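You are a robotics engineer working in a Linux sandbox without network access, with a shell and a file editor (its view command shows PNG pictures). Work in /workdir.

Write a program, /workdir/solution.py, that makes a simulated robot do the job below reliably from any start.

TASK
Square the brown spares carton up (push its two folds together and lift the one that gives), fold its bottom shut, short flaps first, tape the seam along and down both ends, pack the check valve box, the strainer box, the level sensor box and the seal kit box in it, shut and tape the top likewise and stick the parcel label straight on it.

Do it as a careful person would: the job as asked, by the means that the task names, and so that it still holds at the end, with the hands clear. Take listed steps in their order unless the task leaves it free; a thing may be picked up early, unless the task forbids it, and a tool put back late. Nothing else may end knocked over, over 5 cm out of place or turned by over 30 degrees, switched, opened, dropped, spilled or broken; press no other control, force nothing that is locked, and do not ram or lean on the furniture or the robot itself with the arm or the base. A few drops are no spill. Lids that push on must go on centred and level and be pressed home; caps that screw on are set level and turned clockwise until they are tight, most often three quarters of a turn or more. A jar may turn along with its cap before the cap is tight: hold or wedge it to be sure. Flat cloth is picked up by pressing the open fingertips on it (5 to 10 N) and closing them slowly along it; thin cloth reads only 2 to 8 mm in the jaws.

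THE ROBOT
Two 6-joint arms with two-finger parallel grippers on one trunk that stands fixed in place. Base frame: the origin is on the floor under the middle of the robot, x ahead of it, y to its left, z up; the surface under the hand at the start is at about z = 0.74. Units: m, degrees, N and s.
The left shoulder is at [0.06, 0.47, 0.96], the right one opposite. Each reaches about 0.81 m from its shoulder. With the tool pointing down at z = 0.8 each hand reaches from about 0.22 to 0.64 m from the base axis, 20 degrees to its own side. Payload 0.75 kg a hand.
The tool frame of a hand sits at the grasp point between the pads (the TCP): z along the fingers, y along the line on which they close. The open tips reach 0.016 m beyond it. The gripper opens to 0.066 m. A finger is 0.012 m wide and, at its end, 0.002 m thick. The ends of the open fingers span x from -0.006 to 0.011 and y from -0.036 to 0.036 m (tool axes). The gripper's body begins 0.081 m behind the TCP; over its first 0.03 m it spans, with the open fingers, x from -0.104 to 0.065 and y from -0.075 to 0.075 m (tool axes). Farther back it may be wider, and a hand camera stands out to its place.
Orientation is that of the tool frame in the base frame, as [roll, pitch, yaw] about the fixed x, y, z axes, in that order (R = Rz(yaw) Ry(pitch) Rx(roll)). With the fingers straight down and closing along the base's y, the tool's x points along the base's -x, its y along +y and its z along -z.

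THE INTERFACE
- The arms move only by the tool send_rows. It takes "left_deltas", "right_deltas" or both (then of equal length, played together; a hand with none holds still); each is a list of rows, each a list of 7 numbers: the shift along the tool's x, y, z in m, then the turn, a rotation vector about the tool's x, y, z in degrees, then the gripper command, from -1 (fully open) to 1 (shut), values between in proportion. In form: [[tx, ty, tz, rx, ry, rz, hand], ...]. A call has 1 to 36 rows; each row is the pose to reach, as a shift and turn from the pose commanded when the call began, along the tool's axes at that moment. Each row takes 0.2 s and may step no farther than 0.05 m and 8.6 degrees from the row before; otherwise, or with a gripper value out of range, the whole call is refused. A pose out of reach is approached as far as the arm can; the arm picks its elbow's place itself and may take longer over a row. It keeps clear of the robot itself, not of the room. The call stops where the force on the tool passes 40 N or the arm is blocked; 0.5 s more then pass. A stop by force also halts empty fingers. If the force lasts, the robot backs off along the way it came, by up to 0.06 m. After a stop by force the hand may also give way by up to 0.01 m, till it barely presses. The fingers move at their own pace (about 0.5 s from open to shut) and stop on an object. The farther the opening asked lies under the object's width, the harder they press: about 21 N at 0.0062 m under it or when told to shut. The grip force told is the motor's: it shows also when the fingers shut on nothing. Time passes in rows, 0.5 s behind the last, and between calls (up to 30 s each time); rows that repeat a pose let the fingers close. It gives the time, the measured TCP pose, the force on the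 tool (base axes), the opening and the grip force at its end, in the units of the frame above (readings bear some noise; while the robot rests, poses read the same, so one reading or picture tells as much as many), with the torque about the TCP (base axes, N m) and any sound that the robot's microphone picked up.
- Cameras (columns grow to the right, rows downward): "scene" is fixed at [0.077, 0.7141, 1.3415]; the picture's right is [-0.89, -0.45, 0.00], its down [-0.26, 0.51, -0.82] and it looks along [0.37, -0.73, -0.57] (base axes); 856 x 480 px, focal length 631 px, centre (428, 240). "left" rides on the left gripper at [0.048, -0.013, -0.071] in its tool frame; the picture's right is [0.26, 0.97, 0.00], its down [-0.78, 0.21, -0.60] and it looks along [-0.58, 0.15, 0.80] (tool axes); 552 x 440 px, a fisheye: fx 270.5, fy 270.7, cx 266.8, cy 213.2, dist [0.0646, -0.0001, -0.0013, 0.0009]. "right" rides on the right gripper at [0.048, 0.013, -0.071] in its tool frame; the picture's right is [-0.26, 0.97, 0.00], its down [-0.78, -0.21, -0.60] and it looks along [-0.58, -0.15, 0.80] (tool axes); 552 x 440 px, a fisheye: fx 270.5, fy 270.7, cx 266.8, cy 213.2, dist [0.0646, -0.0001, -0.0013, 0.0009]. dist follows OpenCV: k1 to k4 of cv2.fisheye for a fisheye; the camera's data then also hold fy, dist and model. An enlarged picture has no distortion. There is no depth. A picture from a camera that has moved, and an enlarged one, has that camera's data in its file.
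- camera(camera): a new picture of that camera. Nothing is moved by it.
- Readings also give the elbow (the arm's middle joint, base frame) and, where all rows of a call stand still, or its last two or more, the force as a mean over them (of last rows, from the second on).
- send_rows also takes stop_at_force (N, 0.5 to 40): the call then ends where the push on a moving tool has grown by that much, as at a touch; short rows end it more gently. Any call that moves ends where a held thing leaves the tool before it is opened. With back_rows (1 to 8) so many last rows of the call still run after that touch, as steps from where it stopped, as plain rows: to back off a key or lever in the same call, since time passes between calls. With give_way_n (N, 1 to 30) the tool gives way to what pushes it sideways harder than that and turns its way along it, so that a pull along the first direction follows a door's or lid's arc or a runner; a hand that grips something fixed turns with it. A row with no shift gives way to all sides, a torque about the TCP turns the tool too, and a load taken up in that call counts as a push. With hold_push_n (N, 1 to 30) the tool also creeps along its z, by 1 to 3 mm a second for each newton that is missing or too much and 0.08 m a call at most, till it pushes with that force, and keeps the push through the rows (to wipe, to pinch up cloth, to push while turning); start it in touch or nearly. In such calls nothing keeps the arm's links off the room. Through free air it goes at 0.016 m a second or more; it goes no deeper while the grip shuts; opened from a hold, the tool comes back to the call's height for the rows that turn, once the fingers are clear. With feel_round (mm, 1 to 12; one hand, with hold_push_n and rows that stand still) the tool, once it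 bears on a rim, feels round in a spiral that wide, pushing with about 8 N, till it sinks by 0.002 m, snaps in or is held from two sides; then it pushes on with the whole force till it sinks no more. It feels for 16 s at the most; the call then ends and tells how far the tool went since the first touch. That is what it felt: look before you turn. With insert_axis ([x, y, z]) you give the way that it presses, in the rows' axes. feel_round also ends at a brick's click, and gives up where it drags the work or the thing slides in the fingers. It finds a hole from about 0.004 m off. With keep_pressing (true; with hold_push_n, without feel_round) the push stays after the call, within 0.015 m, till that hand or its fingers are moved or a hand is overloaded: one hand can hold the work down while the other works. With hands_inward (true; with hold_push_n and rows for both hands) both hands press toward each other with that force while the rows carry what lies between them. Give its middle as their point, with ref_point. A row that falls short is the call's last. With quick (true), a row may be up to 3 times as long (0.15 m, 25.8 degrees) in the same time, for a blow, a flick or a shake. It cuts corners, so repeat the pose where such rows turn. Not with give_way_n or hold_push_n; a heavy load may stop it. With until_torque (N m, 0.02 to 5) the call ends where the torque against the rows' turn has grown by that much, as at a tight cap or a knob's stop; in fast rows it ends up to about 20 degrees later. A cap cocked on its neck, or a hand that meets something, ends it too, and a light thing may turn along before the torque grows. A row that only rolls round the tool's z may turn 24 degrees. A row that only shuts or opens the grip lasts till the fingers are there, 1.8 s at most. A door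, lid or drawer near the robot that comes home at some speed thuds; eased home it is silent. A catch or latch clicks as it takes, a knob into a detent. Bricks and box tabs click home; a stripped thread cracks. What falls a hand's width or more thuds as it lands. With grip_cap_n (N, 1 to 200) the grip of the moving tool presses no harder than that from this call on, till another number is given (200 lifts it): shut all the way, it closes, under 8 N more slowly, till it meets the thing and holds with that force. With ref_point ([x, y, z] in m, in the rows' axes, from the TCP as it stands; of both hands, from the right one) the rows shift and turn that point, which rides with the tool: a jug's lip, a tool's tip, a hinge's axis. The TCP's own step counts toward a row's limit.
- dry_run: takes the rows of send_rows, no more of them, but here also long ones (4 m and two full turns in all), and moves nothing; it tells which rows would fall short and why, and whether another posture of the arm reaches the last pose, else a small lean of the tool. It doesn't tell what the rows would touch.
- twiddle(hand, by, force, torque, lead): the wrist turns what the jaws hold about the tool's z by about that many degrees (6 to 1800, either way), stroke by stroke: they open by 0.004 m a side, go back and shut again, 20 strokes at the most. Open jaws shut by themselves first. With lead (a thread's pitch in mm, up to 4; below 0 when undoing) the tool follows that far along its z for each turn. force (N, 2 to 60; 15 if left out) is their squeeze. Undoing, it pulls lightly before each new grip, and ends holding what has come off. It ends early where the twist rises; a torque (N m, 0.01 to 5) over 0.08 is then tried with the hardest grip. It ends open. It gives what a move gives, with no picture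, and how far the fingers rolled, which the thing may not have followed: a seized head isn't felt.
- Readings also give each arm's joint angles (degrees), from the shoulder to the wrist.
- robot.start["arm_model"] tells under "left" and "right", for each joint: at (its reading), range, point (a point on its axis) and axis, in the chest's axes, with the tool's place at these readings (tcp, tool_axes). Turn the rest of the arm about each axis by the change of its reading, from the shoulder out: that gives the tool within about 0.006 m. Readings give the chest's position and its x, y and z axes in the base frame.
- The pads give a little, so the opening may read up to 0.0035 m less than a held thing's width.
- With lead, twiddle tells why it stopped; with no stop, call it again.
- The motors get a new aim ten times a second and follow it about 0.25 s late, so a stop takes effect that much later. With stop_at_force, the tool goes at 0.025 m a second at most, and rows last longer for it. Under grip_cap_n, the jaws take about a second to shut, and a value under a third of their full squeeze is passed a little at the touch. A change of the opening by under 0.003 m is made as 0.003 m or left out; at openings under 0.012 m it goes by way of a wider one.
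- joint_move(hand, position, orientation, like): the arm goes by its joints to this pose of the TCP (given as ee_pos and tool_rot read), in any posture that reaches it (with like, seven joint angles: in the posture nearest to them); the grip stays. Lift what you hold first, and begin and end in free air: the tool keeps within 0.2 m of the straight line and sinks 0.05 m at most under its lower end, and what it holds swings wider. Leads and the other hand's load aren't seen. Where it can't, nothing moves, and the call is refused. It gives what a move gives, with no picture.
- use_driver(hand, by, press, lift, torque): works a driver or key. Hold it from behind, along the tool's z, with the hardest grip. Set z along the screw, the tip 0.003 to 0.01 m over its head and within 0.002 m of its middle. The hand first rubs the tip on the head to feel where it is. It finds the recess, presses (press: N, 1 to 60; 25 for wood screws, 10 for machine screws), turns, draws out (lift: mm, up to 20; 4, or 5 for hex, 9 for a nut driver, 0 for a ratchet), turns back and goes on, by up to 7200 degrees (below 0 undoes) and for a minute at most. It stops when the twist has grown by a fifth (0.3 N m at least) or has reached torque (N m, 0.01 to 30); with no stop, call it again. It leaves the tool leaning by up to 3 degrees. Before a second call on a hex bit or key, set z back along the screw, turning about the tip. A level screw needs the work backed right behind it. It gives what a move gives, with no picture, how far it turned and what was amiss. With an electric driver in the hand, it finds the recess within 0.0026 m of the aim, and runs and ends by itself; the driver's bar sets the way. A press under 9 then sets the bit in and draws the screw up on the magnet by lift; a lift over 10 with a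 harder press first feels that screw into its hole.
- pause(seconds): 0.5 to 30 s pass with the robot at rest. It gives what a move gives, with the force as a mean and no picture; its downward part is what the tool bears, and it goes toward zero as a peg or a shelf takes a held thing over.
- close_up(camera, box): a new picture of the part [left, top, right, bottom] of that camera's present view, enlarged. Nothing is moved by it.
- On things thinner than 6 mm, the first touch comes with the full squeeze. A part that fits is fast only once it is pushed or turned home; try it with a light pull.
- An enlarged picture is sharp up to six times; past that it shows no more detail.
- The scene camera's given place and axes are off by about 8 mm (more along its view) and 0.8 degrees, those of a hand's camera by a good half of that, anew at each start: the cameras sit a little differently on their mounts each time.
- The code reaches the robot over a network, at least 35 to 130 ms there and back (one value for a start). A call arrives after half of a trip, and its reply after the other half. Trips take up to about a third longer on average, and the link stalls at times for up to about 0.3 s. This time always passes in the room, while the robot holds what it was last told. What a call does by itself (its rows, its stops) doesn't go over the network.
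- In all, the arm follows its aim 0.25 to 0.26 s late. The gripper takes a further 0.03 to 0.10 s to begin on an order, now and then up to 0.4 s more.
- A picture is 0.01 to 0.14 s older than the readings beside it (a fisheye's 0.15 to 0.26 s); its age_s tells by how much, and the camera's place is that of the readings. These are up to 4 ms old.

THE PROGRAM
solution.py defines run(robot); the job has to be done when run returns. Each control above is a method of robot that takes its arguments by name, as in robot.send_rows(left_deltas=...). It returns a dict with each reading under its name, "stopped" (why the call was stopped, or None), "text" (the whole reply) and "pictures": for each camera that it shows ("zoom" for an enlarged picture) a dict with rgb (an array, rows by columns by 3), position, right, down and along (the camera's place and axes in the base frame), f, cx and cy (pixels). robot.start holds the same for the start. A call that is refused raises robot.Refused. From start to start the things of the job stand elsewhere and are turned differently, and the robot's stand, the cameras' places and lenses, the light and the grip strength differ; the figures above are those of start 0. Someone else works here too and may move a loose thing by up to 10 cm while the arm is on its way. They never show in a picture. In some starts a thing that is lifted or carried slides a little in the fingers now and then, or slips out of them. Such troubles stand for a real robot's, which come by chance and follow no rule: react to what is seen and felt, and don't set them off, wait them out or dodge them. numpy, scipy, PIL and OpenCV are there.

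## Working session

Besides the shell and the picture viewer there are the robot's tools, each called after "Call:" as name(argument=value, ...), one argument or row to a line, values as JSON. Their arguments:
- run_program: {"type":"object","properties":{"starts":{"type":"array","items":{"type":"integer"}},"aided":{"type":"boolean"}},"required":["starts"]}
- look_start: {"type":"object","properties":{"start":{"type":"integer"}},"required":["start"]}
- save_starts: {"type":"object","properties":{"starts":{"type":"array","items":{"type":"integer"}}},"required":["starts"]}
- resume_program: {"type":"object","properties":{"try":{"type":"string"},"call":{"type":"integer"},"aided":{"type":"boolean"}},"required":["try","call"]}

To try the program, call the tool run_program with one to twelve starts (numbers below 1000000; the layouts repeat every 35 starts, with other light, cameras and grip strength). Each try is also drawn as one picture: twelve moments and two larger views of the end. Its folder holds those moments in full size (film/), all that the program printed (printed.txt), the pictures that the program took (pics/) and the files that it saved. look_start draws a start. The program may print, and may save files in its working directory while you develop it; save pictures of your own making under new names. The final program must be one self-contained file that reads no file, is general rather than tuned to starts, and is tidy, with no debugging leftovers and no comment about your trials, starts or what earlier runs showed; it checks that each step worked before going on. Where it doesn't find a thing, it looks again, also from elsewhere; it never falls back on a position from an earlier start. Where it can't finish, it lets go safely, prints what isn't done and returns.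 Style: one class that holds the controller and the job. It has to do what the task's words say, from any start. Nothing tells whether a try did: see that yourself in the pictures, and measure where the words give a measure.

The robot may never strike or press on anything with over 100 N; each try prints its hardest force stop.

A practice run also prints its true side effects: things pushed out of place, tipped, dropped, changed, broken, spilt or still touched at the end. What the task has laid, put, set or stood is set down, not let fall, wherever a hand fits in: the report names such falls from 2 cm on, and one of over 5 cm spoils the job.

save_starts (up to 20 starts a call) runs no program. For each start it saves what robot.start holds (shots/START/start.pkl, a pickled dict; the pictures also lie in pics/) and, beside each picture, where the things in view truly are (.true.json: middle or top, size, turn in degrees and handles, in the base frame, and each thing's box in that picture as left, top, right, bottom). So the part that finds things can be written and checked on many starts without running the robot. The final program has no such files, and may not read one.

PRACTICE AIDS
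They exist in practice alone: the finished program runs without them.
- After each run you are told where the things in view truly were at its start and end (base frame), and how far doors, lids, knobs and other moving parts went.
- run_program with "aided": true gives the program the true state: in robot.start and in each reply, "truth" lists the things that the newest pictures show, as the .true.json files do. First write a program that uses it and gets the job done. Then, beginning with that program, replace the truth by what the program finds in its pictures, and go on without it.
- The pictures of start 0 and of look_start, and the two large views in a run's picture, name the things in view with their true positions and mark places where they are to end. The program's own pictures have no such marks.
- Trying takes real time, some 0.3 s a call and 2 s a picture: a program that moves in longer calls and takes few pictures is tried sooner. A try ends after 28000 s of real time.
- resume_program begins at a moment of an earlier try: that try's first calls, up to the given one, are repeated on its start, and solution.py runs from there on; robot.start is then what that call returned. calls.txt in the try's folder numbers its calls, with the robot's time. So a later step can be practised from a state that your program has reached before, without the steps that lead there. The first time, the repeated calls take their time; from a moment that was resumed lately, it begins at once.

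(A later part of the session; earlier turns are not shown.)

Call:
run_program(
  starts=[144,145,146,148,149,150,151,154,156,158,160,173],
  aided=false,
)

```text
start 144: the program ran to its end; ended at 1223 s after 513 calls; force stops 0; side effects: none; picture: runs/071_start144/film.png
truly, at the start (base frame, m): brown spares carton middle [0.505, -0.11, 0.742], turned -111.0 degrees; check valve box middle [0.342, -0.011, 0.757], turned 115.0 degrees; brown spares carton inside top [0.466, -0.095, 0.818], turned -111.0 degrees; strainer box middle [0.415, 0.184, 0.76], turned -48.0 degrees; level sensor box middle [0.335, 0.284, 0.755], turned 40.0 degrees; seal kit box middle [0.472, 0.302, 0.754], turned -90.0 degrees; parcel label middle [0.577, 0.225, 0.815], turned -81.0 degrees; brown spares carton front bottom flap middle [0.424, -0.079, 0.742], turned to 0.0 degrees (shut 90.0, open 0.0); brown spares carton left bottom flap middle [0.44, -0.048, 0.748], turned to 0.0 degrees (shut 90.0, open 0.0); brown spares carton back bottom flap middle [0.371, -0.219, 0.751], turned to 0.0 degrees (shut 90.0, open 0.0); brown spares carton right bottom flap middle [0.362, -0.253, 0.744], turned to -0.0 degrees (shut 90.0, open 0.0); brown spares carton left wall middle [0.517, -0.077, 0.748], turned to 2.0 degrees (shut 90.0, open 0.0); brown spares carton back wall middle [0.452, -0.25, 0.751], turned to 178.0 degrees (shut 90.0, open 0.0); label feeder middle [0.602, 0.228, 0.777], turned -81.0 degrees; brown spares carton right wall middle [0.439, -0.283, 0.744], turned to 2.0 degrees (shut 90.0, open 0.0); brown spares carton left top flap middle [0.594, -0.106, 0.748], turned to 0.0 degrees (shut 90.0, open 0.0)
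truly, at the end (base frame, m): brown spares carton middle [0.446, -0.17, 0.79], turned -52.0 degrees; parcel label middle [0.4, -0.199, 0.84], turned -143.0 degrees; brown spares carton right top flap middle [0.431, -0.276, 0.834], turned to 90.0 degrees (shut 90.0, open 0.0); brown spares carton back top flap middle [0.356, -0.243, 0.838], turned to 90.0 degrees (shut 90.0, open 0.0); blue tape gun middle [0.467, -0.495, 0.769], turned 10.0 degrees; brown spares carton right wall middle [0.455, -0.306, 0.79], turned to 89.2 degrees (shut 90.0, open 0.0); brown spares carton back wall middle [0.326, -0.266, 0.79], turned to 90.8 degrees (shut 90.0, open 0.0)
truly, parts that move: brown spares carton front bottom flap turns from 90 (shut) to 0 (open) degrees: 0 at the start, 0 to 90.3 on the way, 90 at the end; brown spares carton left bottom flap turns from 90 (shut) to 0 (open) degrees: 0 at the start, 0 to 142.8 on the way, 89.7 at the end; brown spares carton back bottom flap turns from 90 (shut) to 0 (open) degrees: 0 at the start, -14.2 to 90.3 on the way, 90 at the end; brown spares carton right bottom flap turns from 90 (shut) to 0 (open) degrees: -0 at the start, -0 to 145.6 on the way, 89.7 at the end; brown spares carton left wall turns from 90 (shut) to 0 (open) degrees: 2 at the start, 2 to 135 on the way, 89.2 at the end; brown spares carton back wall turns from 90 (shut) to 0 (open) degrees: 178 at the start, 45 to 178 on the way, 90.8 at the end; brown spares carton right wall turns from 90 (shut) to 0 (open) degrees: 2 at the start, 2 to 135 on the way, 89.2 at the end; brown spares carton left top flap turns from 90 (shut) to 0 (open) degrees: 0 at the start, 0 to 147.6 on the way, 90.1 at the end

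start 145: the program ran to its end; ended at 1281 s after 533 calls; force stops 0; side effects: none; picture: runs/071_start145/film.png
truly, at the start (base frame, m): brown spares carton middle [0.413, -0.105, 0.742], turned -58.0 degrees; check valve box middle [0.31, 0.074, 0.757], turned -7.0 degrees; brown spares carton inside top [0.378, -0.128, 0.818], turned -58.0 degrees; strainer box middle [0.603, 0.164, 0.76], turned 20.0 degrees; level sensor box middle [0.354, 0.213, 0.755], turned 88.0 degrees; seal kit box middle [0.503, 0.161, 0.754], turned 14.0 degrees; parcel label middle [0.485, 0.315, 0.815], turned -114.0 degrees; brown spares carton left bottom flap middle [0.325, -0.12, 0.748], turned to 0.0 degrees (shut 90.0, open 0.0); brown spares carton front bottom flap middle [0.34, -0.151, 0.742], turned to 0.0 degrees (shut 90.0, open 0.0); brown spares carton left wall middle [0.394, -0.076, 0.748], turned to 2.0 degrees (shut 90.0, open 0.0); brown spares carton back bottom flap middle [0.42, -0.278, 0.751], turned to 0.0 degrees (shut 90.0, open 0.0); brown spares carton left top flap middle [0.464, -0.032, 0.748], turned to 0.0 degrees (shut 90.0, open 0.0); brown spares carton back wall middle [0.493, -0.232, 0.751], turned to 178.0 degrees (shut 90.0, open 0.0); brown spares carton front top flap middle [0.486, -0.059, 0.742], turned to 0.0 degrees (shut 90.0, open 0.0); brown spares carton back top flap middle [0.566, -0.186, 0.751], turned to 0.0 degrees (shut 90.0, open 0.0); blue tape gun middle [0.473, -0.458, 0.769], turned 17.0 degrees
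truly, at the end (base frame, m): brown spares carton middle [0.445, -0.175, 0.79], turned -55.0 degrees; parcel label middle [0.399, -0.203, 0.84], turned -147.0 degrees; brown spares carton right top flap middle [0.425, -0.28, 0.834], turned to 90.0 degrees (shut 90.0, open 0.0); brown spares carton back top flap middle [0.352, -0.243, 0.838], turned to 89.9 degrees (shut 90.0, open 0.0); blue tape gun middle [0.475, -0.458, 0.769], turned 17.0 degrees; brown spares carton right wall middle [0.447, -0.312, 0.79], turned to 89.2 degrees (shut 90.0, open 0.0); brown spares carton back wall middle [0.32, -0.264, 0.79], turned to 90.8 degrees (shut 90.0, open 0.0)
truly, parts that move: brown spares carton left bottom flap turns from 90 (shut) to 0 (open) degrees: 0 at the start, 0 to 150.6 on the way, 89.7 at the end; brown spares carton front bottom flap turns from 90 (shut) to 0 (open) degrees: 0 at the start, -0.1 to 90.4 on the way, 90 at the end; brown spares carton left wall turns from 90 (shut) to 0 (open) degrees: 2 at the start, 2 to 135 on the way, 89.2 at the end; brown spares carton back bottom flap turns from 90 (shut) to 0 (open) degrees: 0 at the start, -12.5 to 90.4 on the way, 90 at the end; brown spares carton left top flap turns from 90 (shut) to 0 (open) degrees: 0 at the start, 0 to 144.1 on the way, 90 at the end; brown spares carton back wall turns from 90 (shut) to 0 (open) degrees: 178 at the start, 45 to 178 on the way, 90.8 at the end; brown spares carton front top flap turns from 90 (shut) to 0 (open) degrees: 0 at the start, -70.1 to 90.3 on the way, 90.3 at the end; brown spares carton back top flap turns from 90 (shut) to 0 (open) degrees: 0 at the start, -72.7 to 90.3 on the way, 89.9 at the end
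Trouble: the seal kit is no longer where it was.

start 146: the program ran to its end; ended at 1294 s after 518 calls; force stops 0; side effects: none; picture: runs/071_start146/film.png
truly, at the start (base frame, m): brown spares carton middle [0.383, -0.119, 0.742], turned -56.0 degrees; check valve box middle [0.303, 0.163, 0.757], turned 92.0 degrees; brown spares carton inside top [0.348, -0.142, 0.818], turned -56.0 degrees; strainer box middle [0.279, 0.297, 0.76], turned -156.0 degrees; level sensor box middle [0.407, 0.147, 0.755], turned -46.0 degrees; seal kit box middle [0.396, 0.346, 0.754], turned 78.0 degrees; parcel label middle [0.575, 0.236, 0.815], turned -97.0 degrees; brown spares carton left wall middle [0.363, -0.09, 0.748], turned to 2.0 degrees (shut 90.0, open 0.0); brown spares carton left bottom flap middle [0.295, -0.136, 0.748], turned to 0.0 degrees (shut 90.0, open 0.0); brown spares carton front bottom flap middle [0.311, -0.167, 0.742], turned to 0.0 degrees (shut 90.0, open 0.0); brown spares carton left top flap middle [0.431, -0.044, 0.748], turned to 0.0 degrees (shut 90.0, open 0.0); brown spares carton front top flap middle [0.454, -0.071, 0.742], turned to 0.0 degrees (shut 90.0, open 0.0); brown spares carton back wall middle [0.466, -0.243, 0.751], turned to 178.0 degrees (shut 90.0, open 0.0); brown spares carton back bottom flap middle [0.395, -0.292, 0.751], turned to 0.0 degrees (shut 90.0, open 0.0); brown spares carton back top flap middle [0.538, -0.195, 0.751], turned to 0.0 degrees (shut 90.0, open 0.0); label feeder middle [0.601, 0.233, 0.777], turned -97.0 degrees
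truly, at the end (base frame, m): brown spares carton middle [0.438, -0.175, 0.79], turned -54.0 degrees; parcel label middle [0.392, -0.199, 0.84], turned -144.0 degrees; brown spares carton right top flap middle [0.419, -0.28, 0.834], turned to 90.0 degrees (shut 90.0, open 0.0); brown spares carton back top flap middle [0.345, -0.244, 0.838], turned to 90.0 degrees (shut 90.0, open 0.0); brown spares carton right wall middle [0.442, -0.311, 0.79], turned to 89.6 degrees (shut 90.0, open 0.0); brown spares carton back wall middle [0.314, -0.266, 0.79], turned to 90.4 degrees (shut 90.0, open 0.0)
truly, parts that move: brown spares carton left wall turns from 90 (shut) to 0 (open) degrees: 2 at the start, 2 to 135 on the way, 89.6 at the end; brown spares carton left bottom flap turns from 90 (shut) to 0 (open) degrees: 0 at the start, 0 to 145.7 on the way, 89.7 at the end; brown spares carton front bottom flap turns from 90 (shut) to 0 (open) degrees: 0 at the start, -2.9 to 90.3 on the way, 90 at the end; brown spares carton left top flap turns from 90 (shut) to 0 (open) degrees: 0 at the start, 0 to 143.6 on the way, 90 at the end; brown spares carton front top flap turns from 90 (shut) to 0 (open) degrees: 0 at the start, -74.7 to 90.3 on the way, 90.3 at the end; brown spares carton back wall turns from 90 (shut) to 0 (open) degrees: 178 at the start, 45 to 178 on the way, 90.4 at the end; brown spares carton back bottom flap turns from 90 (shut) to 0 (open) degrees: 0 at the start, -14.1 to 90.3 on the way, 90 at the end; brown spares carton back top flap turns from 90 (shut) to 0 (open) degrees: 0 at the start, -70.9 to 90.3 on the way, 90 at the end
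Trouble: stopped in row 12 (right hand): the held thing left the tool; the commanded pose is now the measured one.

start 148: the program ran to its end; ended at 1152 s after 486 calls; force stops 0; side effects: none; picture: runs/071_start148/film.png
truly, at the start (base frame, m): check valve box middle [0.294, 0.027, 0.757], turned -85.0 degrees; brown spares carton inside top [0.406, -0.091, 0.818], turned -105.0 degrees; strainer box middle [0.333, 0.252, 0.76], turned 112.0 degrees; level sensor box middle [0.392, 0.095, 0.755], turned 125.0 degrees; seal kit box middle [0.424, 0.244, 0.754], turned -138.0 degrees; parcel label middle [0.568, 0.113, 0.815], turned -54.0 degrees; brown spares carton back bottom flap middle [0.325, -0.225, 0.751], turned to 0.0 degrees (shut 90.0, open 0.0); brown spares carton front bottom flap middle [0.364, -0.08, 0.742], turned to 0.0 degrees (shut 90.0, open 0.0); brown spares carton right bottom flap middle [0.32, -0.26, 0.744], turned to -0.0 degrees (shut 90.0, open 0.0); brown spares carton left bottom flap middle [0.376, -0.047, 0.748], turned to 0.0 degrees (shut 90.0, open 0.0); brown spares carton back wall middle [0.409, -0.247, 0.751], turned to 178.0 degrees (shut 90.0, open 0.0); brown spares carton right wall middle [0.4, -0.281, 0.744], turned to 2.0 degrees (shut 90.0, open 0.0); brown spares carton left wall middle [0.456, -0.068, 0.748], turned to 2.0 degrees (shut 90.0, open 0.0); brown spares carton back top flap middle [0.492, -0.269, 0.751], turned to 0.0 degrees (shut 90.0, open 0.0); brown spares carton front top flap middle [0.53, -0.124, 0.742], turned to 0.0 degrees (shut 90.0, open 0.0); brown spares carton right top flap middle [0.479, -0.302, 0.744], turned to -0.0 degrees (shut 90.0, open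 0.0)
truly, at the end (base frame, m): brown spares carton middle [0.445, -0.173, 0.79], turned -54.0 degrees; parcel label middle [0.396, -0.198, 0.84], turned -146.0 degrees; brown spares carton right top flap middle [0.426, -0.278, 0.834], turned to 90.0 degrees (shut 90.0, open 0.0); brown spares carton back top flap middle [0.352, -0.241, 0.838], turned to 90.0 degrees (shut 90.0, open 0.0); blue tape gun middle [0.464, -0.591, 0.769], turned 27.0 degrees; brown spares carton right wall middle [0.448, -0.309, 0.79], turned to 89.8 degrees (shut 90.0, open 0.0); brown spares carton back wall middle [0.321, -0.263, 0.79], turned to 90.2 degrees (shut 90.0, open 0.0)
truly, parts that move: brown spares carton back bottom flap turns from 90 (shut) to 0 (open) degrees: 0 at the start, -10.6 to 90.3 on the way, 90 at the end; brown spares carton front bottom flap turns from 90 (shut) to 0 (open) degrees: 0 at the start, 0 to 90.3 on the way, 90 at the end; brown spares carton right bottom flap turns from 90 (shut) to 0 (open) degrees: -0 at the start, -0 to 146.1 on the way, 89.7 at the end; brown spares carton left bottom flap turns from 90 (shut) to 0 (open) degrees: 0 at the start, 0 to 147.3 on the way, 89.7 at the end; brown spares carton back wall turns from 90 (shut) to 0 (open) degrees: 178 at the start, 45 to 178 on the way, 90.2 at the end; brown spares carton right wall turns from 90 (shut) to 0 (open) degrees: 2 at the start, 2 to 135 on the way, 89.8 at the end; brown spares carton left wall turns from 90 (shut) to 0 (open) degrees: 2 at the start, 2 to 135 on the way, 89.8 at the end; brown spares carton back top flap turns from 90 (shut) to 0 (open) degrees: 0 at the start, -72.1 to 90.3 on the way, 90 at the end

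start 149: the program ran to its end; ended at 1237 s after 535 calls; force stops 0; side effects: none; picture: runs/071_start149/film.png
truly, at the start (base frame, m): brown spares carton middle [0.377, -0.136, 0.742], turned -101.0 degrees; check valve box middle [0.291, 0.046, 0.757], turned -83.0 degrees; brown spares carton inside top [0.336, -0.128, 0.818], turned -101.0 degrees; strainer box middle [0.302, 0.269, 0.76], turned -172.0 degrees; level sensor box middle [0.419, 0.047, 0.755], turned -157.0 degrees; seal kit box middle [0.338, 0.166, 0.754], turned 152.0 degrees; parcel label middle [0.611, 0.139, 0.815], turned -94.0 degrees; brown spares carton left bottom flap middle [0.302, -0.086, 0.748], turned to 0.0 degrees (shut 90.0, open 0.0); brown spares carton left wall middle [0.383, -0.101, 0.748], turned to 2.0 degrees (shut 90.0, open 0.0); brown spares carton front bottom flap middle [0.292, -0.12, 0.742], turned to 0.0 degrees (shut 90.0, open 0.0); brown spares carton left top flap middle [0.464, -0.117, 0.748], turned to 0.0 degrees (shut 90.0, open 0.0); brown spares carton front top flap middle [0.462, -0.152, 0.742], turned to 0.0 degrees (shut 90.0, open 0.0); brown spares carton back bottom flap middle [0.264, -0.267, 0.751], turned to 0.0 degrees (shut 90.0, open 0.0); brown spares carton back wall middle [0.349, -0.283, 0.751], turned to 178.0 degrees (shut 90.0, open 0.0); brown spares carton right bottom flap middle [0.262, -0.302, 0.744], turned to -0.0 degrees (shut 90.0, open 0.0); brown spares carton right wall middle [0.343, -0.318, 0.744], turned to 2.0 degrees (shut 90.0, open 0.0)
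truly, at the end (base frame, m): brown spares carton middle [0.439, -0.165, 0.79], turned -51.0 degrees; parcel label middle [0.393, -0.196, 0.84], turned -141.0 degrees; brown spares carton right top flap middle [0.427, -0.272, 0.834], turned to 90.0 degrees (shut 90.0, open 0.0); blue tape gun middle [0.415, -0.501, 0.769], turned 18.0 degrees; brown spares carton back top flap middle [0.351, -0.24, 0.838], turned to 89.9 degrees (shut 90.0, open 0.0); brown spares carton right wall middle [0.451, -0.301, 0.79], turned to 89.1 degrees (shut 90.0, open 0.0); brown spares carton back wall middle [0.322, -0.264, 0.79], turned to 90.9 degrees (shut 90.0, open 0.0)
truly, parts that move: brown spares carton left bottom flap turns from 90 (shut) to 0 (open) degrees: 0 at the start, 0 to 146.1 on the way, 89.7 at the end; brown spares carton left wall turns from 90 (shut) to 0 (open) degrees: 2 at the start, 2 to 135 on the way, 89.1 at the end; brown spares carton front bottom flap turns from 90 (shut) to 0 (open) degrees: 0 at the start, 0 to 90.3 on the way, 90 at the end; brown spares carton left top flap turns from 90 (shut) to 0 (open) degrees: 0 at the start, 0 to 141.3 on the way, 90 at the end; brown spares carton front top flap turns from 90 (shut) to 0 (open) degrees: 0 at the start, -67.9 to 90.3 on the way, 90.3 at the end; brown spares carton back bottom flap turns from 90 (shut) to 0 (open) degrees: 0 at the start, -14.6 to 90.3 on the way, 90 at the end; brown spares carton back wall turns from 90 (shut) to 0 (open) degrees: 178 at the start, 45 to 178 on the way, 90.9 at the end; brown spares carton right bottom flap turns from 90 (shut) to 0 (open) degrees: -0 at the start, -0 to 148.5 on the way, 89.7 at the end

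start 150: the program ran to its end; ended at 1192 s after 493 calls; force stops 0; side effects: none; picture: runs/071_start150/film.png
truly, at the start (base frame, m): brown spares carton middle [0.414, -0.162, 0.742], turned -87.0 degrees; check valve box middle [0.314, 0.261, 0.757], turned 28.0 degrees; brown spares carton inside top [0.372, -0.165, 0.818], turned -87.0 degrees; strainer box middle [0.261, 0.108, 0.76], turned -146.0 degrees; level sensor box middle [0.372, 0.105, 0.755], turned 45.0 degrees; seal kit box middle [0.475, 0.076, 0.754], turned 72.0 degrees; parcel label middle [0.591, 0.129, 0.815], turned -111.0 degrees; brown spares carton left bottom flap middle [0.329, -0.132, 0.748], turned to 0.0 degrees (shut 90.0, open 0.0); brown spares carton front bottom flap middle [0.328, -0.167, 0.742], turned to 0.0 degrees (shut 90.0, open 0.0); brown spares carton left wall middle [0.412, -0.127, 0.748], turned to 2.0 degrees (shut 90.0, open 0.0); brown spares carton back bottom flap middle [0.336, -0.317, 0.751], turned to 0.0 degrees (shut 90.0, open 0.0); brown spares carton back wall middle [0.422, -0.312, 0.751], turned to 178.0 degrees (shut 90.0, open 0.0); brown spares carton right bottom flap middle [0.342, -0.352, 0.744], turned to -0.0 degrees (shut 90.0, open 0.0); brown spares carton left top flap middle [0.494, -0.123, 0.748], turned to 0.0 degrees (shut 90.0, open 0.0); brown spares carton front top flap middle [0.5, -0.157, 0.742], turned to 0.0 degrees (shut 90.0, open 0.0); brown spares carton right wall middle [0.424, -0.347, 0.744], turned to 2.0 degrees (shut 90.0, open 0.0)
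truly, at the end (base frame, m): brown spares carton middle [0.446, -0.175, 0.79], turned -52.0 degrees; parcel label middle [0.401, -0.202, 0.84], turned -143.0 degrees; brown spares carton right top flap middle [0.43, -0.281, 0.834], turned to 90.0 degrees (shut 90.0, open 0.0); brown spares carton back top flap middle [0.355, -0.247, 0.838], turned to 89.9 degrees (shut 90.0, open 0.0); brown spares carton right wall middle [0.454, -0.311, 0.79], turned to 89.3 degrees (shut 90.0, open 0.0); brown spares carton back wall middle [0.325, -0.27, 0.79], turned to 90.7 degrees (shut 90.0, open 0.0); blue tape gun middle [0.5, -0.539, 0.769], turned 7.0 degrees
truly, parts that move: brown spares carton left bottom flap turns from 90 (shut) to 0 (open) degrees: 0 at the start, 0 to 142.4 on the way, 89.7 at the end; brown spares carton front bottom flap turns from 90 (shut) to 0 (open) degrees: 0 at the start, -0.5 to 90.3 on the way, 90 at the end; brown spares carton left wall turns from 90 (shut) to 0 (open) degrees: 2 at the start, 2 to 135 on the way, 89.3 at the end; brown spares carton back bottom flap turns from 90 (shut) to 0 (open) degrees: 0 at the start, -13.7 to 90.3 on the way, 90 at the end; brown spares carton back wall turns from 90 (shut) to 0 (open) degrees: 178 at the start, 45 to 178 on the way, 90.7 at the end; brown spares carton right bottom flap turns from 90 (shut) to 0 (open) degrees: -0 at the start, -0 to 143.9 on the way, 89.7 at the end; brown spares carton left top flap turns from 90 (shut) to 0 (open) degrees: 0 at the start, 0 to 142.8 on the way, 90 at the end; brown spares carton front top flap turns from 90 (shut) to 0 (open) degrees: 0 at the start, -70.2 to 90.3 on the way, 90.3 at the end

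start 151: the program ran to its end; ended at 1247 s after 530 calls; force stops 1, the hardest at 40 N; side effects: none; picture: runs/071_start151/film.png
truly, at the start (base frame, m): brown spares carton middle [0.362, -0.049, 0.742], turned -79.0 degrees; check valve box middle [0.559, 0.004, 0.757], turned -131.0 degrees; brown spares carton inside top [0.321, -0.057, 0.818], turned -79.0 degrees; strainer box middle [0.437, 0.267, 0.76], turned 85.0 degrees; level sensor box middle [0.447, 0.163, 0.755], turned 18.0 degrees; seal kit box middle [0.355, 0.248, 0.754], turned 9.0 degrees; parcel label middle [0.601, 0.179, 0.815], turned -97.0 degrees; brown spares carton back wall middle [0.392, -0.196, 0.751], turned to 178.0 degrees (shut 90.0, open 0.0); brown spares carton back top flap middle [0.476, -0.179, 0.751], turned to 0.0 degrees (shut 90.0, open 0.0); brown spares carton back bottom flap middle [0.307, -0.213, 0.751], turned to 0.0 degrees (shut 90.0, open 0.0); brown spares carton front top flap middle [0.447, -0.032, 0.742], turned to 0.0 degrees (shut 90.0, open 0.0); brown spares carton left wall middle [0.355, -0.014, 0.748], turned to 2.0 degrees (shut 90.0, open 0.0); brown spares carton left top flap middle [0.436, 0.002, 0.748], turned to 0.0 degrees (shut 90.0, open 0.0); brown spares carton front bottom flap middle [0.278, -0.066, 0.742], turned to 0.0 degrees (shut 90.0, open 0.0); brown spares carton left bottom flap middle [0.275, -0.03, 0.748], turned to 0.0 degrees (shut 90.0, open 0.0); label feeder middle [0.627, 0.175, 0.777], turned -97.0 degrees
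truly, at the end (base frame, m): brown spares carton middle [0.443, -0.165, 0.79], turned -53.0 degrees; parcel label middle [0.397, -0.192, 0.84], turned -143.0 degrees; brown spares carton right top flap middle [0.426, -0.271, 0.834], turned to 90.0 degrees (shut 90.0, open 0.0); brown spares carton back top flap middle [0.352, -0.236, 0.838], turned to 90.0 degrees (shut 90.0, open 0.0); brown spares carton right wall middle [0.449, -0.302, 0.79], turned to 89.3 degrees (shut 90.0, open 0.0); brown spares carton back wall middle [0.321, -0.259, 0.79], turned to 90.7 degrees (shut 90.0, open 0.0)
truly, parts that move: brown spares carton back wall turns from 90 (shut) to 0 (open) degrees: 178 at the start, 45 to 178 on the way, 90.7 at the end; brown spares carton back top flap turns from 90 (shut) to 0 (open) degrees: 0 at the start, -71.5 to 90.3 on the way, 90 at the end; brown spares carton back bottom flap turns from 90 (shut) to 0 (open) degrees: 0 at the start, -14.5 to 90.3 on the way, 90 at the end; brown spares carton front top flap turns from 90 (shut) to 0 (open) degrees: 0 at the start, -71 to 90.3 on the way, 90.3 at the end; brown spares carton left wall turns from 90 (shut) to 0 (open) degrees: 2 at the start, 2 to 135 on the way, 89.3 at the end; brown spares carton left top flap turns from 90 (shut) to 0 (open) degrees: 0 at the start, 0 to 145.9 on the way, 90 at the end; brown spares carton front bottom flap turns from 90 (shut) to 0 (open) degrees: 0 at the start, -1.1 to 90.3 on the way, 90 at the end; brown spares carton left bottom flap turns from 90 (shut) to 0 (open) degrees: 0 at the start, 0 to 142.2 on the way, 89.7 at the end
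Trouble: the check valve is no longer where it was.

start 154: the program ran to its end; ended at 1484 s after 626 calls; force stops 0; side effects: none; picture: runs/071_start154/film.png
truly, at the start (base frame, m): brown spares carton middle [0.417, -0.181, 0.742], turned -88.0 degrees; check valve box middle [0.47, 0.027, 0.757], turned -165.0 degrees; brown spares carton inside top [0.375, -0.183, 0.818], turned -88.0 degrees; strainer box middle [0.405, 0.126, 0.76], turned 55.0 degrees; level sensor box middle [0.302, 0.059, 0.755], turned 96.0 degrees; seal kit box middle [0.488, 0.253, 0.754], turned 151.0 degrees; parcel label middle [0.577, 0.062, 0.815], turned -93.0 degrees; brown spares carton left bottom flap middle [0.333, -0.149, 0.748], turned to 0.0 degrees (shut 90.0, open 0.0); brown spares carton left wall middle [0.415, -0.146, 0.748], turned to 2.0 degrees (shut 90.0, open 0.0); brown spares carton front bottom flap middle [0.33, -0.185, 0.742], turned to 0.0 degrees (shut 90.0, open 0.0); brown spares carton left top flap middle [0.498, -0.143, 0.748], turned to 0.0 degrees (shut 90.0, open 0.0); brown spares carton back bottom flap middle [0.336, -0.334, 0.751], turned to 0.0 degrees (shut 90.0, open 0.0); brown spares carton front top flap middle [0.503, -0.178, 0.742], turned to 0.0 degrees (shut 90.0, open 0.0); brown spares carton back wall middle [0.422, -0.331, 0.751], turned to 178.0 degrees (shut 90.0, open 0.0); brown spares carton right bottom flap middle [0.341, -0.369, 0.744], turned to -0.0 degrees (shut 90.0, open 0.0); brown spares carton right wall middle [0.423, -0.367, 0.744], turned to 2.0 degrees (shut 90.0, open 0.0)
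truly, at the end (base frame, m): brown spares carton middle [0.449, -0.184, 0.79], turned -51.0 degrees; parcel label middle [0.404, -0.214, 0.84], turned -142.0 degrees; brown spares carton right top flap middle [0.436, -0.291, 0.834], turned to 90.0 degrees (shut 90.0, open 0.0); brown spares carton back top flap middle [0.361, -0.258, 0.838], turned to 90.1 degrees (shut 90.0, open 0.0); brown spares carton back wall middle [0.331, -0.282, 0.79], turned to 91.0 degrees (shut 90.0, open 0.0); brown spares carton right wall middle [0.46, -0.32, 0.79], turned to 89.0 degrees (shut 90.0, open 0.0); brown spares carton front top flap middle [0.42, -0.208, 0.838], turned to 90.3 degrees (shut 90.0, open 0.0)
truly, parts that move: brown spares carton left bottom flap turns from 90 (shut) to 0 (open) degrees: 0 at the start, 0 to 147 on the way, 89.7 at the end; brown spares carton left wall turns from 90 (shut) to 0 (open) degrees: 2 at the start, 2 to 135 on the way, 89 at the end; brown spares carton front bottom flap turns from 90 (shut) to 0 (open) degrees: 0 at the start, -0.2 to 90.3 on the way, 90 at the end; brown spares carton left top flap turns from 90 (shut) to 0 (open) degrees: 0 at the start, 0 to 144 on the way, 90 at the end; brown spares carton back bottom flap turns from 90 (shut) to 0 (open) degrees: 0 at the start, -14.5 to 90.3 on the way, 90 at the end; brown spares carton front top flap turns from 90 (shut) to 0 (open) degrees: 0 at the start, -70 to 90.4 on the way, 90.3 at the end; brown spares carton back wall turns from 90 (shut) to 0 (open) degrees: 178 at the start, 45 to 178 on the way, 91 at the end; brown spares carton right bottom flap turns from 90 (shut) to 0 (open) degrees: -0 at the start, -0 to 144.1 on the way, 89.7 at the end
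Trouble: the check valve is no longer where it was.
Trouble: stopped in row 6 (right hand): the held thing left the tool; the commanded pose is now the measured one.

start 156: the program ran to its end; ended at 1703 s after 703 calls; force stops 1, the hardest at 40 N; side effects: none; picture: runs/071_start156/film.png
truly, at the start (base frame, m): brown spares carton middle [0.369, -0.116, 0.742], turned -96.0 degrees; check valve box middle [0.354, 0.087, 0.757], turned -89.0 degrees; brown spares carton inside top [0.327, -0.111, 0.818], turned -96.0 degrees; strainer box middle [0.355, 0.201, 0.76], turned -157.0 degrees; level sensor box middle [0.598, -0.027, 0.755], turned -173.0 degrees; seal kit box middle [0.548, 0.236, 0.754], turned 24.0 degrees; parcel label middle [0.59, 0.089, 0.815], turned -88.0 degrees; brown spares carton left wall middle [0.372, -0.081, 0.748], turned to 2.0 degrees (shut 90.0, open 0.0); brown spares carton left bottom flap middle [0.29, -0.072, 0.748], turned to 0.0 degrees (shut 90.0, open 0.0); brown spares carton front bottom flap middle [0.283, -0.107, 0.742], turned to 0.0 degrees (shut 90.0, open 0.0); brown spares carton left top flap middle [0.454, -0.09, 0.748], turned to 0.0 degrees (shut 90.0, open 0.0); brown spares carton back wall middle [0.352, -0.265, 0.751], turned to 178.0 degrees (shut 90.0, open 0.0); brown spares carton back bottom flap middle [0.266, -0.256, 0.751], turned to 0.0 degrees (shut 90.0, open 0.0); brown spares carton front top flap middle [0.454, -0.125, 0.742], turned to 0.0 degrees (shut 90.0, open 0.0); brown spares carton back top flap middle [0.438, -0.274, 0.751], turned to 0.0 degrees (shut 90.0, open 0.0); brown spares carton right wall middle [0.348, -0.3, 0.744], turned to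 2.0 degrees (shut 90.0, open 0.0)
truly, at the end (base frame, m): brown spares carton middle [0.444, -0.177, 0.79], turned -53.0 degrees; parcel label middle [0.395, -0.205, 0.84], turned -143.0 degrees; brown spares carton right top flap middle [0.427, -0.283, 0.834], turned to 90.0 degrees (shut 90.0, open 0.0); brown spares carton back top flap middle [0.352, -0.247, 0.838], turned to 89.9 degrees (shut 90.0, open 0.0); blue tape gun middle [0.454, -0.517, 0.769], turned 8.0 degrees; brown spares carton right wall middle [0.45, -0.313, 0.79], turned to 89.6 degrees (shut 90.0, open 0.0); brown spares carton back wall middle [0.322, -0.27, 0.79], turned to 90.4 degrees (shut 90.0, open 0.0); brown spares carton front top flap middle [0.413, -0.2, 0.838], turned to 90.3 degrees (shut 90.0, open 0.0)
truly, parts that move: brown spares carton left wall turns from 90 (shut) to 0 (open) degrees: 2 at the start, 2 to 135 on the way, 89.6 at the end; brown spares carton left bottom flap turns from 90 (shut) to 0 (open) degrees: 0 at the start, 0 to 143.3 on the way, 89.7 at the end; brown spares carton front bottom flap turns from 90 (shut) to 0 (open) degrees: 0 at the start, -0.3 to 90.3 on the way, 90 at the end; brown spares carton left top flap turns from 90 (shut) to 0 (open) degrees: 0 at the start, 0 to 144.3 on the way, 90 at the end; brown spares carton back wall turns from 90 (shut) to 0 (open) degrees: 178 at the start, 45 to 178 on the way, 90.4 at the end; brown spares carton back bottom flap turns from 90 (shut) to 0 (open) degrees: 0 at the start, -10.5 to 90.3 on the way, 90 at the end; brown spares carton front top flap turns from 90 (shut) to 0 (open) degrees: 0 at the start, -69.5 to 90.3 on the way, 90.3 at the end; brown spares carton back top flap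 turns from 90 (shut) to 0 (open) degrees: 0 at the start, -70.9 to 90.3 on the way, 89.9 at the end
Trouble: the level sensor box is out of reach.
Trouble: the level sensor box is out of reach.
Trouble: the level sensor box is out of reach.

start 158: the program ran to its end; ended at 706 s after 394 calls; force stops 0; side effects: pk carton is still touched; picture: runs/071_start158/film.png
truly, at the start (base frame, m): brown spares carton middle [0.328, -0.2, 0.742], turned -90.0 degrees; check valve box middle [0.625, 0.08, 0.757], turned -113.0 degrees; brown spares carton inside top [0.286, -0.201, 0.818], turned -90.0 degrees; strainer box middle [0.472, 0.209, 0.76], turned 97.0 degrees; level sensor box middle [0.381, 0.194, 0.755], turned -120.0 degrees; seal kit box middle [0.28, 0.061, 0.754], turned 90.0 degrees; parcel label middle [0.454, 0.062, 0.815], turned -117.0 degrees; brown spares carton front top flap middle [0.414, -0.2, 0.742], turned to 0.0 degrees (shut 90.0, open 0.0); brown spares carton left top flap middle [0.41, -0.165, 0.748], turned to 0.0 degrees (shut 90.0, open 0.0); brown spares carton back top flap middle [0.415, -0.35, 0.751], turned to 0.0 degrees (shut 90.0, open 0.0); brown spares carton left wall middle [0.328, -0.165, 0.748], turned to 2.0 degrees (shut 90.0, open 0.0); brown spares carton back wall middle [0.329, -0.35, 0.751], turned to 178.0 degrees (shut 90.0, open 0.0); brown spares carton front bottom flap middle [0.242, -0.201, 0.742], turned to 0.0 degrees (shut 90.0, open 0.0); brown spares carton left bottom flap middle [0.245, -0.166, 0.748], turned to 0.0 degrees (shut 90.0, open 0.0); brown spares carton back bottom flap middle [0.242, -0.351, 0.751], turned to 0.0 degrees (shut 90.0, open 0.0);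 label feeder middle [0.478, 0.051, 0.777], turned -117.0 degrees
truly, at the end (base frame, m): brown spares carton middle [0.254, -0.034, 0.816], turned -123.0 degrees; check valve box middle [0.404, 0.302, 0.757], turned -166.0 degrees; brown spares carton inside top [0.266, -0.042, 0.902], turned -123.0 degrees; strainer box middle [0.472, 0.209, 0.76], turned 97.0 degrees; level sensor box middle [0.381, 0.194, 0.755], turned -120.0 degrees; seal kit box middle [0.504, 0.341, 0.754], turned 174.0 degrees; parcel label middle [0.454, 0.062, 0.815], turned -117.0 degrees; brown spares carton back bottom flap middle [0.282, -0.049, 0.995], turned to -10.1 degrees (shut 90.0, open 0.0); brown spares carton left bottom flap middle [0.301, 0.071, 0.927], turned to -0.9 degrees (shut 90.0, open 0.0); brown spares carton right bottom flap middle [0.179, -0.118, 0.927], turned to 0.1 degrees (shut 90.0, open 0.0); brown spares carton back wall middle [0.335, -0.083, 0.937], turned to 89.3 degrees (shut 90.0, open 0.0); brown spares carton right wall middle [0.234, -0.153, 0.877], turned to 90.7 degrees (shut 90.0, open 0.0); brown spares carton front bottom flap middle [0.197, 0.003, 0.869], turned to 0.1 degrees (shut 90.0, open 0.0); brown spares carton left wall middle [0.355, 0.035, 0.876], turned to 90.7 degrees (shut 90.0, open 0.0); brown spares carton back top flap middle [0.392, -0.12, 0.884], turned to -0.8 degrees (shut 90.0, open 0.0); brown spares carton right top flap middle [0.288, -0.188, 0.825], turned to -0.0 degrees (shut 90.0, open 0.0)
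truly, parts that move: brown spares carton front top flap turns from 90 (shut) to 0 (open) degrees: 0 at the start, 0 to 2.1 on the way, 1.9 at the end; brown spares carton left top flap turns from 90 (shut) to 0 (open) degrees: 0 at the start, 0 to 31.6 on the way, 13.8 at the end; brown spares carton back top flap turns from 90 (shut) to 0 (open) degrees: 0 at the start, -12.3 to 0 on the way, -0.8 at the end; brown spares carton left wall turns from 90 (shut) to 0 (open) degrees: 2 at the start, 2 to 135.1 on the way, 90.7 at the end; brown spares carton back wall turns from 90 (shut) to 0 (open) degrees: 178 at the start, 45 to 178 on the way, 89.3 at the end; brown spares carton front bottom flap turns from 90 (shut) to 0 (open) degrees: 0 at the start, 0 to 0.3 on the way, 0.1 at the end; brown spares carton left bottom flap turns from 90 (shut) to 0 (open) degrees: 0 at the start, -1.5 to 0 on the way, -0.9 at the end; brown spares carton back bottom flap turns from 90 (shut) to 0 (open) degrees: 0 at the start, -26.5 to 0 on the way, -10.1 at the end
Trouble: the carton is nowhere to be seen.
Trouble: the carton is nowhere to be seen.
Trouble: the carton is nowhere to be seen.
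Trouble: the carton is nowhere to be seen.
Trouble: the carton is nowhere to be seen.
Trouble: the carton is nowhere to be seen.
Trouble: the carton is nowhere to be seen.
Trouble: the carton is nowhere to be seen.
Trouble: the carton is nowhere to be seen.
Trouble: the carton is nowhere to be seen.
Trouble: the carton is nowhere to be seen.

start 160: the program ran to its end; ended at 1211 s after 503 calls; force stops 0; side effects: none; picture: runs/071_start160/film.png
truly, at the start (base frame, m): brown spares carton middle [0.393, -0.102, 0.742], turned -65.0 degrees; check valve box middle [0.526, 0.353, 0.757], turned 144.0 degrees; brown spares carton inside top [0.355, -0.12, 0.818], turned -65.0 degrees; strainer box middle [0.386, 0.235, 0.76], turned -88.0 degrees; level sensor box middle [0.337, 0.112, 0.755], turned -3.0 degrees; seal kit box middle [0.514, 0.1, 0.754], turned -117.0 degrees; parcel label middle [0.603, 0.176, 0.815], turned -98.0 degrees; label feeder middle [0.628, 0.172, 0.777], turned -98.0 degrees; brown spares carton left bottom flap middle [0.303, -0.105, 0.748], turned to 0.0 degrees (shut 90.0, open 0.0); brown spares carton left top flap middle [0.452, -0.035, 0.748], turned to 0.0 degrees (shut 90.0, open 0.0); brown spares carton left wall middle [0.378, -0.07, 0.748], turned to 2.0 degrees (shut 90.0, open 0.0); brown spares carton front bottom flap middle [0.314, -0.138, 0.742], turned to 0.0 degrees (shut 90.0, open 0.0); brown spares carton front top flap middle [0.471, -0.065, 0.742], turned to 0.0 degrees (shut 90.0, open 0.0); brown spares carton back bottom flap middle [0.378, -0.274, 0.751], turned to 0.0 degrees (shut 90.0, open 0.0); brown spares carton back wall middle [0.456, -0.237, 0.751], turned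 to 178.0 degrees (shut 90.0, open 0.0); brown spares carton right bottom flap middle [0.396, -0.304, 0.744], turned to -0.0 degrees (shut 90.0, open 0.0)
truly, at the end (base frame, m): brown spares carton middle [0.441, -0.173, 0.79], turned -55.0 degrees; parcel label middle [0.394, -0.199, 0.84], turned -145.0 degrees; brown spares carton right top flap middle [0.421, -0.279, 0.834], turned to 90.0 degrees (shut 90.0, open 0.0); brown spares carton back top flap middle [0.348, -0.242, 0.838], turned to 90.0 degrees (shut 90.0, open 0.0); brown spares carton right wall middle [0.443, -0.31, 0.79], turned to 88.9 degrees (shut 90.0, open 0.0); blue tape gun middle [0.473, -0.435, 0.769], turned 9.0 degrees; brown spares carton back wall middle [0.317, -0.264, 0.79], turned to 91.1 degrees (shut 90.0, open 0.0)
truly, parts that move: brown spares carton left bottom flap turns from 90 (shut) to 0 (open) degrees: 0 at the start, 0 to 143.2 on the way, 89.7 at the end; brown spares carton left top flap turns from 90 (shut) to 0 (open) degrees: 0 at the start, 0 to 144.4 on the way, 90 at the end; brown spares carton left wall turns from 90 (shut) to 0 (open) degrees: 2 at the start, 2 to 135 on the way, 88.9 at the end; brown spares carton front bottom flap turns from 90 (shut) to 0 (open) degrees: 0 at the start, -4.3 to 90.3 on the way, 90 at the end; brown spares carton front top flap turns from 90 (shut) to 0 (open) degrees: 0 at the start, -73.1 to 90.3 on the way, 90.3 at the end; brown spares carton back bottom flap turns from 90 (shut) to 0 (open) degrees: 0 at the start, -13.7 to 90.3 on the way, 90 at the end; brown spares carton back wall turns from 90 (shut) to 0 (open) degrees: 178 at the start, 45 to 178 on the way, 91.1 at the end; brown spares carton right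 bottom flap turns from 90 (shut) to 0 (open) degrees: -0 at the start, -0 to 145.4 on the way, 89.7 at the end

start 173: the program ran to its end; ended at 1308 s after 545 calls; force stops 1, the hardest at 40 N; side effects: none; picture: runs/071_start173/film.png
truly, at the start (base frame, m): brown spares carton middle [0.403, -0.142, 0.742], turned -99.0 degrees; check valve box middle [0.283, 0.07, 0.757], turned -81.0 degrees; brown spares carton inside top [0.362, -0.135, 0.818], turned -99.0 degrees; strainer box middle [0.357, 0.275, 0.76], turned -164.0 degrees; level sensor box middle [0.392, 0.046, 0.755], turned 81.0 degrees; seal kit box middle [0.564, -0.003, 0.754], turned -124.0 degrees; parcel label middle [0.497, 0.119, 0.815], turned -58.0 degrees; brown spares carton left bottom flap middle [0.327, -0.094, 0.748], turned to 0.0 degrees (shut 90.0, open 0.0); brown spares carton front bottom flap middle [0.318, -0.129, 0.742], turned to 0.0 degrees (shut 90.0, open 0.0); brown spares carton left wall middle [0.409, -0.107, 0.748], turned to 2.0 degrees (shut 90.0, open 0.0); label feeder middle [0.519, 0.132, 0.777], turned -58.0 degrees; brown spares carton back bottom flap middle [0.295, -0.277, 0.751], turned to 0.0 degrees (shut 90.0, open 0.0); brown spares carton left top flap middle [0.49, -0.12, 0.748], turned to 0.0 degrees (shut 90.0, open 0.0); brown spares carton back wall middle [0.38, -0.29, 0.751], turned to 178.0 degrees (shut 90.0, open 0.0); brown spares carton front top flap middle [0.489, -0.155, 0.742], turned to 0.0 degrees (shut 90.0, open 0.0); brown spares carton right bottom flap middle [0.293, -0.312, 0.744], turned to -0.0 degrees (shut 90.0, open 0.0)
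truly, at the end (base frame, m): brown spares carton middle [0.442, -0.17, 0.79], turned -53.0 degrees; parcel label middle [0.395, -0.204, 0.84], turned -147.0 degrees; brown spares carton right top flap middle [0.425, -0.276, 0.834], turned to 90.0 degrees (shut 90.0, open 0.0); brown spares carton back top flap middle [0.351, -0.241, 0.838], turned to 89.9 degrees (shut 90.0, open 0.0); brown spares carton right wall middle [0.448, -0.307, 0.79], turned to 89.3 degrees (shut 90.0, open 0.0); brown spares carton back wall middle [0.32, -0.264, 0.79], turned to 90.7 degrees (shut 90.0, open 0.0); blue tape gun middle [0.488, -0.562, 0.769], turned -20.0 degrees
truly, parts that move: brown spares carton left bottom flap turns from 90 (shut) to 0 (open) degrees: 0 at the start, 0 to 143.7 on the way, 89.7 at the end; brown spares carton front bottom flap turns from 90 (shut) to 0 (open) degrees: 0 at the start, 0 to 90.3 on the way, 90 at the end; brown spares carton left wall turns from 90 (shut) to 0 (open) degrees: 2 at the start, 2 to 135.1 on the way, 89.3 at the end; brown spares carton back bottom flap turns from 90 (shut) to 0 (open) degrees: 0 at the start, -13.7 to 90.3 on the way, 90 at the end; brown spares carton left top flap turns from 90 (shut) to 0 (open) degrees: 0 at the start, 0 to 143.1 on the way, 90 at the end; brown spares carton back wall turns from 90 (shut) to 0 (open) degrees: 178 at the start, 45 to 178 on the way, 90.7 at the end; brown spares carton front top flap turns from 90 (shut) to 0 (open) degrees: 0 at the start, -71.4 to 90.3 on the way, 90.3 at the end; brown spares carton right bottom flap turns from 90 (shut) to 0 (open) degrees: -0 at the start, -0 to 143.5 on the way, 89.7 at the end
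```

```bash
cd /workdir; for s in 146 151 154 156 158 173; do echo "--- $s"; grep -E "STOP|TROUBLE|SHORT|Trouble" runs/071_start$s/log.txt | cut -c1-220 | head -14; done; cat src/70_job.py
```

```text
--- 146
 STOP 405 take_gun10 stopped in row 12 (right hand): the held thing left the tool; the commanded pose is now the measured one
 TROUBLE 405 stopped in row 12 (right hand): the held thing left the tool; the comm ['shut_and2170', 'take_gun1848', 'glide2331']
--- 151
 TROUBLE 81 the check valve is no longer where it was ['open_tub2131', 'clear_bo1773', 'move_box1763']
 STOP 283 splay_lo11 stopped in row 3 (right hand): the force on the tool passed its limit at 40 N (the readings are from after the
--- 154
 TROUBLE 297 the check valve is no longer where it was ['pack_box2183', 'pack1790', 'take_box1684']
 STOP 452 take_gun10 stopped in row 6 (right hand): the held thing left the tool; the commanded pose is now the measured one
 TROUBLE 452 stopped in row 6 (right hand): the held thing left the tool; the comma ['shut_and2170', 'take_gun1848', 'glide2331']
--- 156
 TROUBLE 114 the level sensor box is out of reach ['open_tub2131', 'clear_bo1773', 'move_box1763']
 TROUBLE 165 the level sensor box is out of reach ['open_tub2131', 'clear_bo1773', 'move_box1763']
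 TROUBLE 217 the level sensor box is out of reach ['open_tub2131', 'clear_bo1773', 'move_box1763']
 STOP 408 tape_sea62 stopped in row 3 (right hand): the force on the tool passed its limit at 40 N (the readings are from after the
--- 158
 TROUBLE 149 the carton is nowhere to be seen ['stands2149', 'inspect1219']
 TROUBLE 194 the carton is nowhere to be seen ['stand_tu2146', 'stand_up1487', 'line_up1029']
 TROUBLE 216 the carton is nowhere to be seen ['stands2149', 'inspect1219']
 TROUBLE 238 the carton is nowhere to be seen ['stand_tu2142', 'is_squar2138', 'inspect1219']
 TROUBLE 260 the carton is nowhere to be seen ['stands2149', 'inspect1219']
 TROUBLE 282 the carton is nowhere to be seen ['stand_tu2142', 'is_squar2138', 'inspect1219']
 TROUBLE 304 the carton is nowhere to be seen ['stands2149', 'inspect1219']
 TROUBLE 326 the carton is nowhere to be seen ['stand_tu2142', 'is_squar2138', 'inspect1219']
 TROUBLE 348 the carton is nowhere to be seen ['stands2149', 'inspect1219']
 TROUBLE 370 the carton is nowhere to be seen ['stand_tu2142', 'is_squar2138', 'inspect1219']
 TROUBLE 392 the carton is nowhere to be seen ['stands2149', 'inspect1219']
--- 173
 STOP 235 tape_sea62 stopped in row 3 (right hand): the force on the tool passed its limit at 40 N (the readings are from after the

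    # ---- the job

    def side_up(self):
        shape, *values = self.forms["carton"]
        return min(SHUT, key=lambda side: abs(SHUT[side] - values[0])) if shape is standing_shape else None

    def flaps(self, side):
        """How far the near, the far and the short flaps of a side were last seen to be folded in."""
        if self.side_up() != side:
            raise Trouble(f"the carton does not stand with its {side} up")
        return self.forms["carton"][3:]

    def is_flat(self):
        shape, *values = self.forms["carton"]
        return shape is flat_shape or shape is tube_shape and values[0] < 14

    def open_tube(self):
        if self.is_flat():
            self.note("carton", self.carton, (flat_shape,))
            self.plan_places()
            self.clear_boxes()
            for _ in range(2):
                if apart(self.carton, self.flat_place) > 0.01:
                    self.slide_flat()
        self.square_up()

    def is_square(self):
        self.inspect("carton", *SIDE)
        return self.forms["carton"][0] is tube_shape and 82 - 2 * self.tries < self.forms["carton"][1] < 104

    def stand_tube_up(self):
        if self.tries and not self.is_square():
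            self.open_tube()
            if not self.is_square():
                raise Trouble("the carton does not stay square")
        self.stand_up("bottom")

    def stands(self, side):
        self.inspect("carton", *SIDE)
        return self.side_up() == side

    def shorts_are_in(self, side):
        self.inspect("carton", *SIDE)
        return self.flaps(side)[2] > 76

    def shut_and_tape(self, side):
        longs = self.flaps(side)[:2]
        if self.tries:
            self.retrieve_gun()
        if self.tries and max(longs) < 30:
            self.fold_short_flaps(side)
        if min(longs) < 80:
            self.fold_long_flaps(side, self.tape_places[side])
        else:
            self.straddle_seam(side)
            self.press_seam(side)
        self.inspect("carton", "right")
        if min(self.flaps(side)[:2]) < 80:
            raise Trouble("the long flaps are not held down")
        self.take_gun()
        self.tape_seam(side)
        self.put_gun()

    def is_wide_open(self):
        self.inspect("carton", *SIDE)
        return max(self.flaps("top")[:2]) < -28

    def pack_boxes(self):
        self.fetch_carton()
        self.park("right")
        for name in BOXES:
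            if name in self.things:
                self.pack(name)

    def is_packed(self):
        """Looks for the boxes in the carton, and on the table for any that may not be there."""
        views = self.inspect("carton", *SIDE)
        doubtful = [name for name in BOXES if name in self.things or not self.in_carton(name, views)]
        around = self.overview(SIDE) if doubtful else []
        for name in doubtful:
            if not self.recognise(name, around, anywhere=True) and self.in_carton(name, views):
                self.things.pop(name, None)
                self.blocks.pop(name, None)
        return not self.things.keys() & BOXES

    def steps(self):
        """What each step is for, how it is done and how it is checked."""

        def closing(side):
            return [(f"fold the {side}'s short flaps", partial(self.fold_short_flaps, side), partial(self.shorts_are_in, side)),
                    (f"shut and tape the {side}", partial(self.shut_and_tape, side), partial(self.is_taped, side))]

        return [("find the things", self.survey, lambda: "unknown" not in self.blocks),
                ("square the carton up", self.open_tube, self.is_square),
                ("stand it bottom up", self.stand_tube_up, partial(self.stands, "bottom")),
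                *closing("bottom"),
                ("put the tape gun aside", self.retrieve_gun, self.gun_is_back),
                ("lay the carton on its side", self.lay_down, partial(self.stands, None)),
                ("stand it upright", partial(self.stand_up, "top"), partial(self.stands, "top")),
                ("open it wide", self.splay_long_flaps, self.is_wide_open),
                ("pack the boxes", self.pack_boxes, self.is_packed),
                *closing("top"),
                ("stick the label on", self.stick_label, self.is_labelled),
                ("put the tape gun back", self.retrieve_gun, self.gun_is_back)]

    def let_go(self):
        """After a trouble: takes the hands clear, and sets down what they still hold."""
        for hand in ("right", "left"):
            name = self.holding[hand]
            if name in MODELS and self.opening(hand) < 0.008:
                self.note(name, on_table(*place_of(self.where(hand) @ inv(self.held[hand])), MODELS[name][1]))
                self.unload(hand)
                self.may_have_toppled(name)
            with suppress(Trouble, self.robot.Refused):
                if not self.holding[hand] and self.gap[hand] < 0.01:
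                    self.jaws(**{hand: min(JAW, self.opening(hand) + 0.012)})
                self.withdraw(hand)
        for hand, put in (("right", self.put_gun), ("left", self.put_box)):
            with suppress(Trouble, self.robot.Refused):
                if self.holding[hand] in MODELS:
                    put()

    def attempt(self, step, check):
        """Does a step till it is seen to have worked, and tells whether it did."""
        for self.tries in range(TRIES):
            for action in (step, check):
                try:
                    if action() and action is check:
                        return True
                except (Trouble, self.robot.Refused) as trouble:
                    print(f"Trouble: {trouble}.")
                    self.let_go()
        return False

    def work(self):
        steps = self.steps()
        while steps and self.attempt(*steps[0][1:]):
            del steps[0]
        if steps:
            self.let_go()
        for hand in SIDE:
            with suppress(Trouble, self.robot.Refused):
                self.park(hand)
        print("Not done: " + ", ".join(step[0] for step in steps) + "." if steps else "All steps are done.")
```

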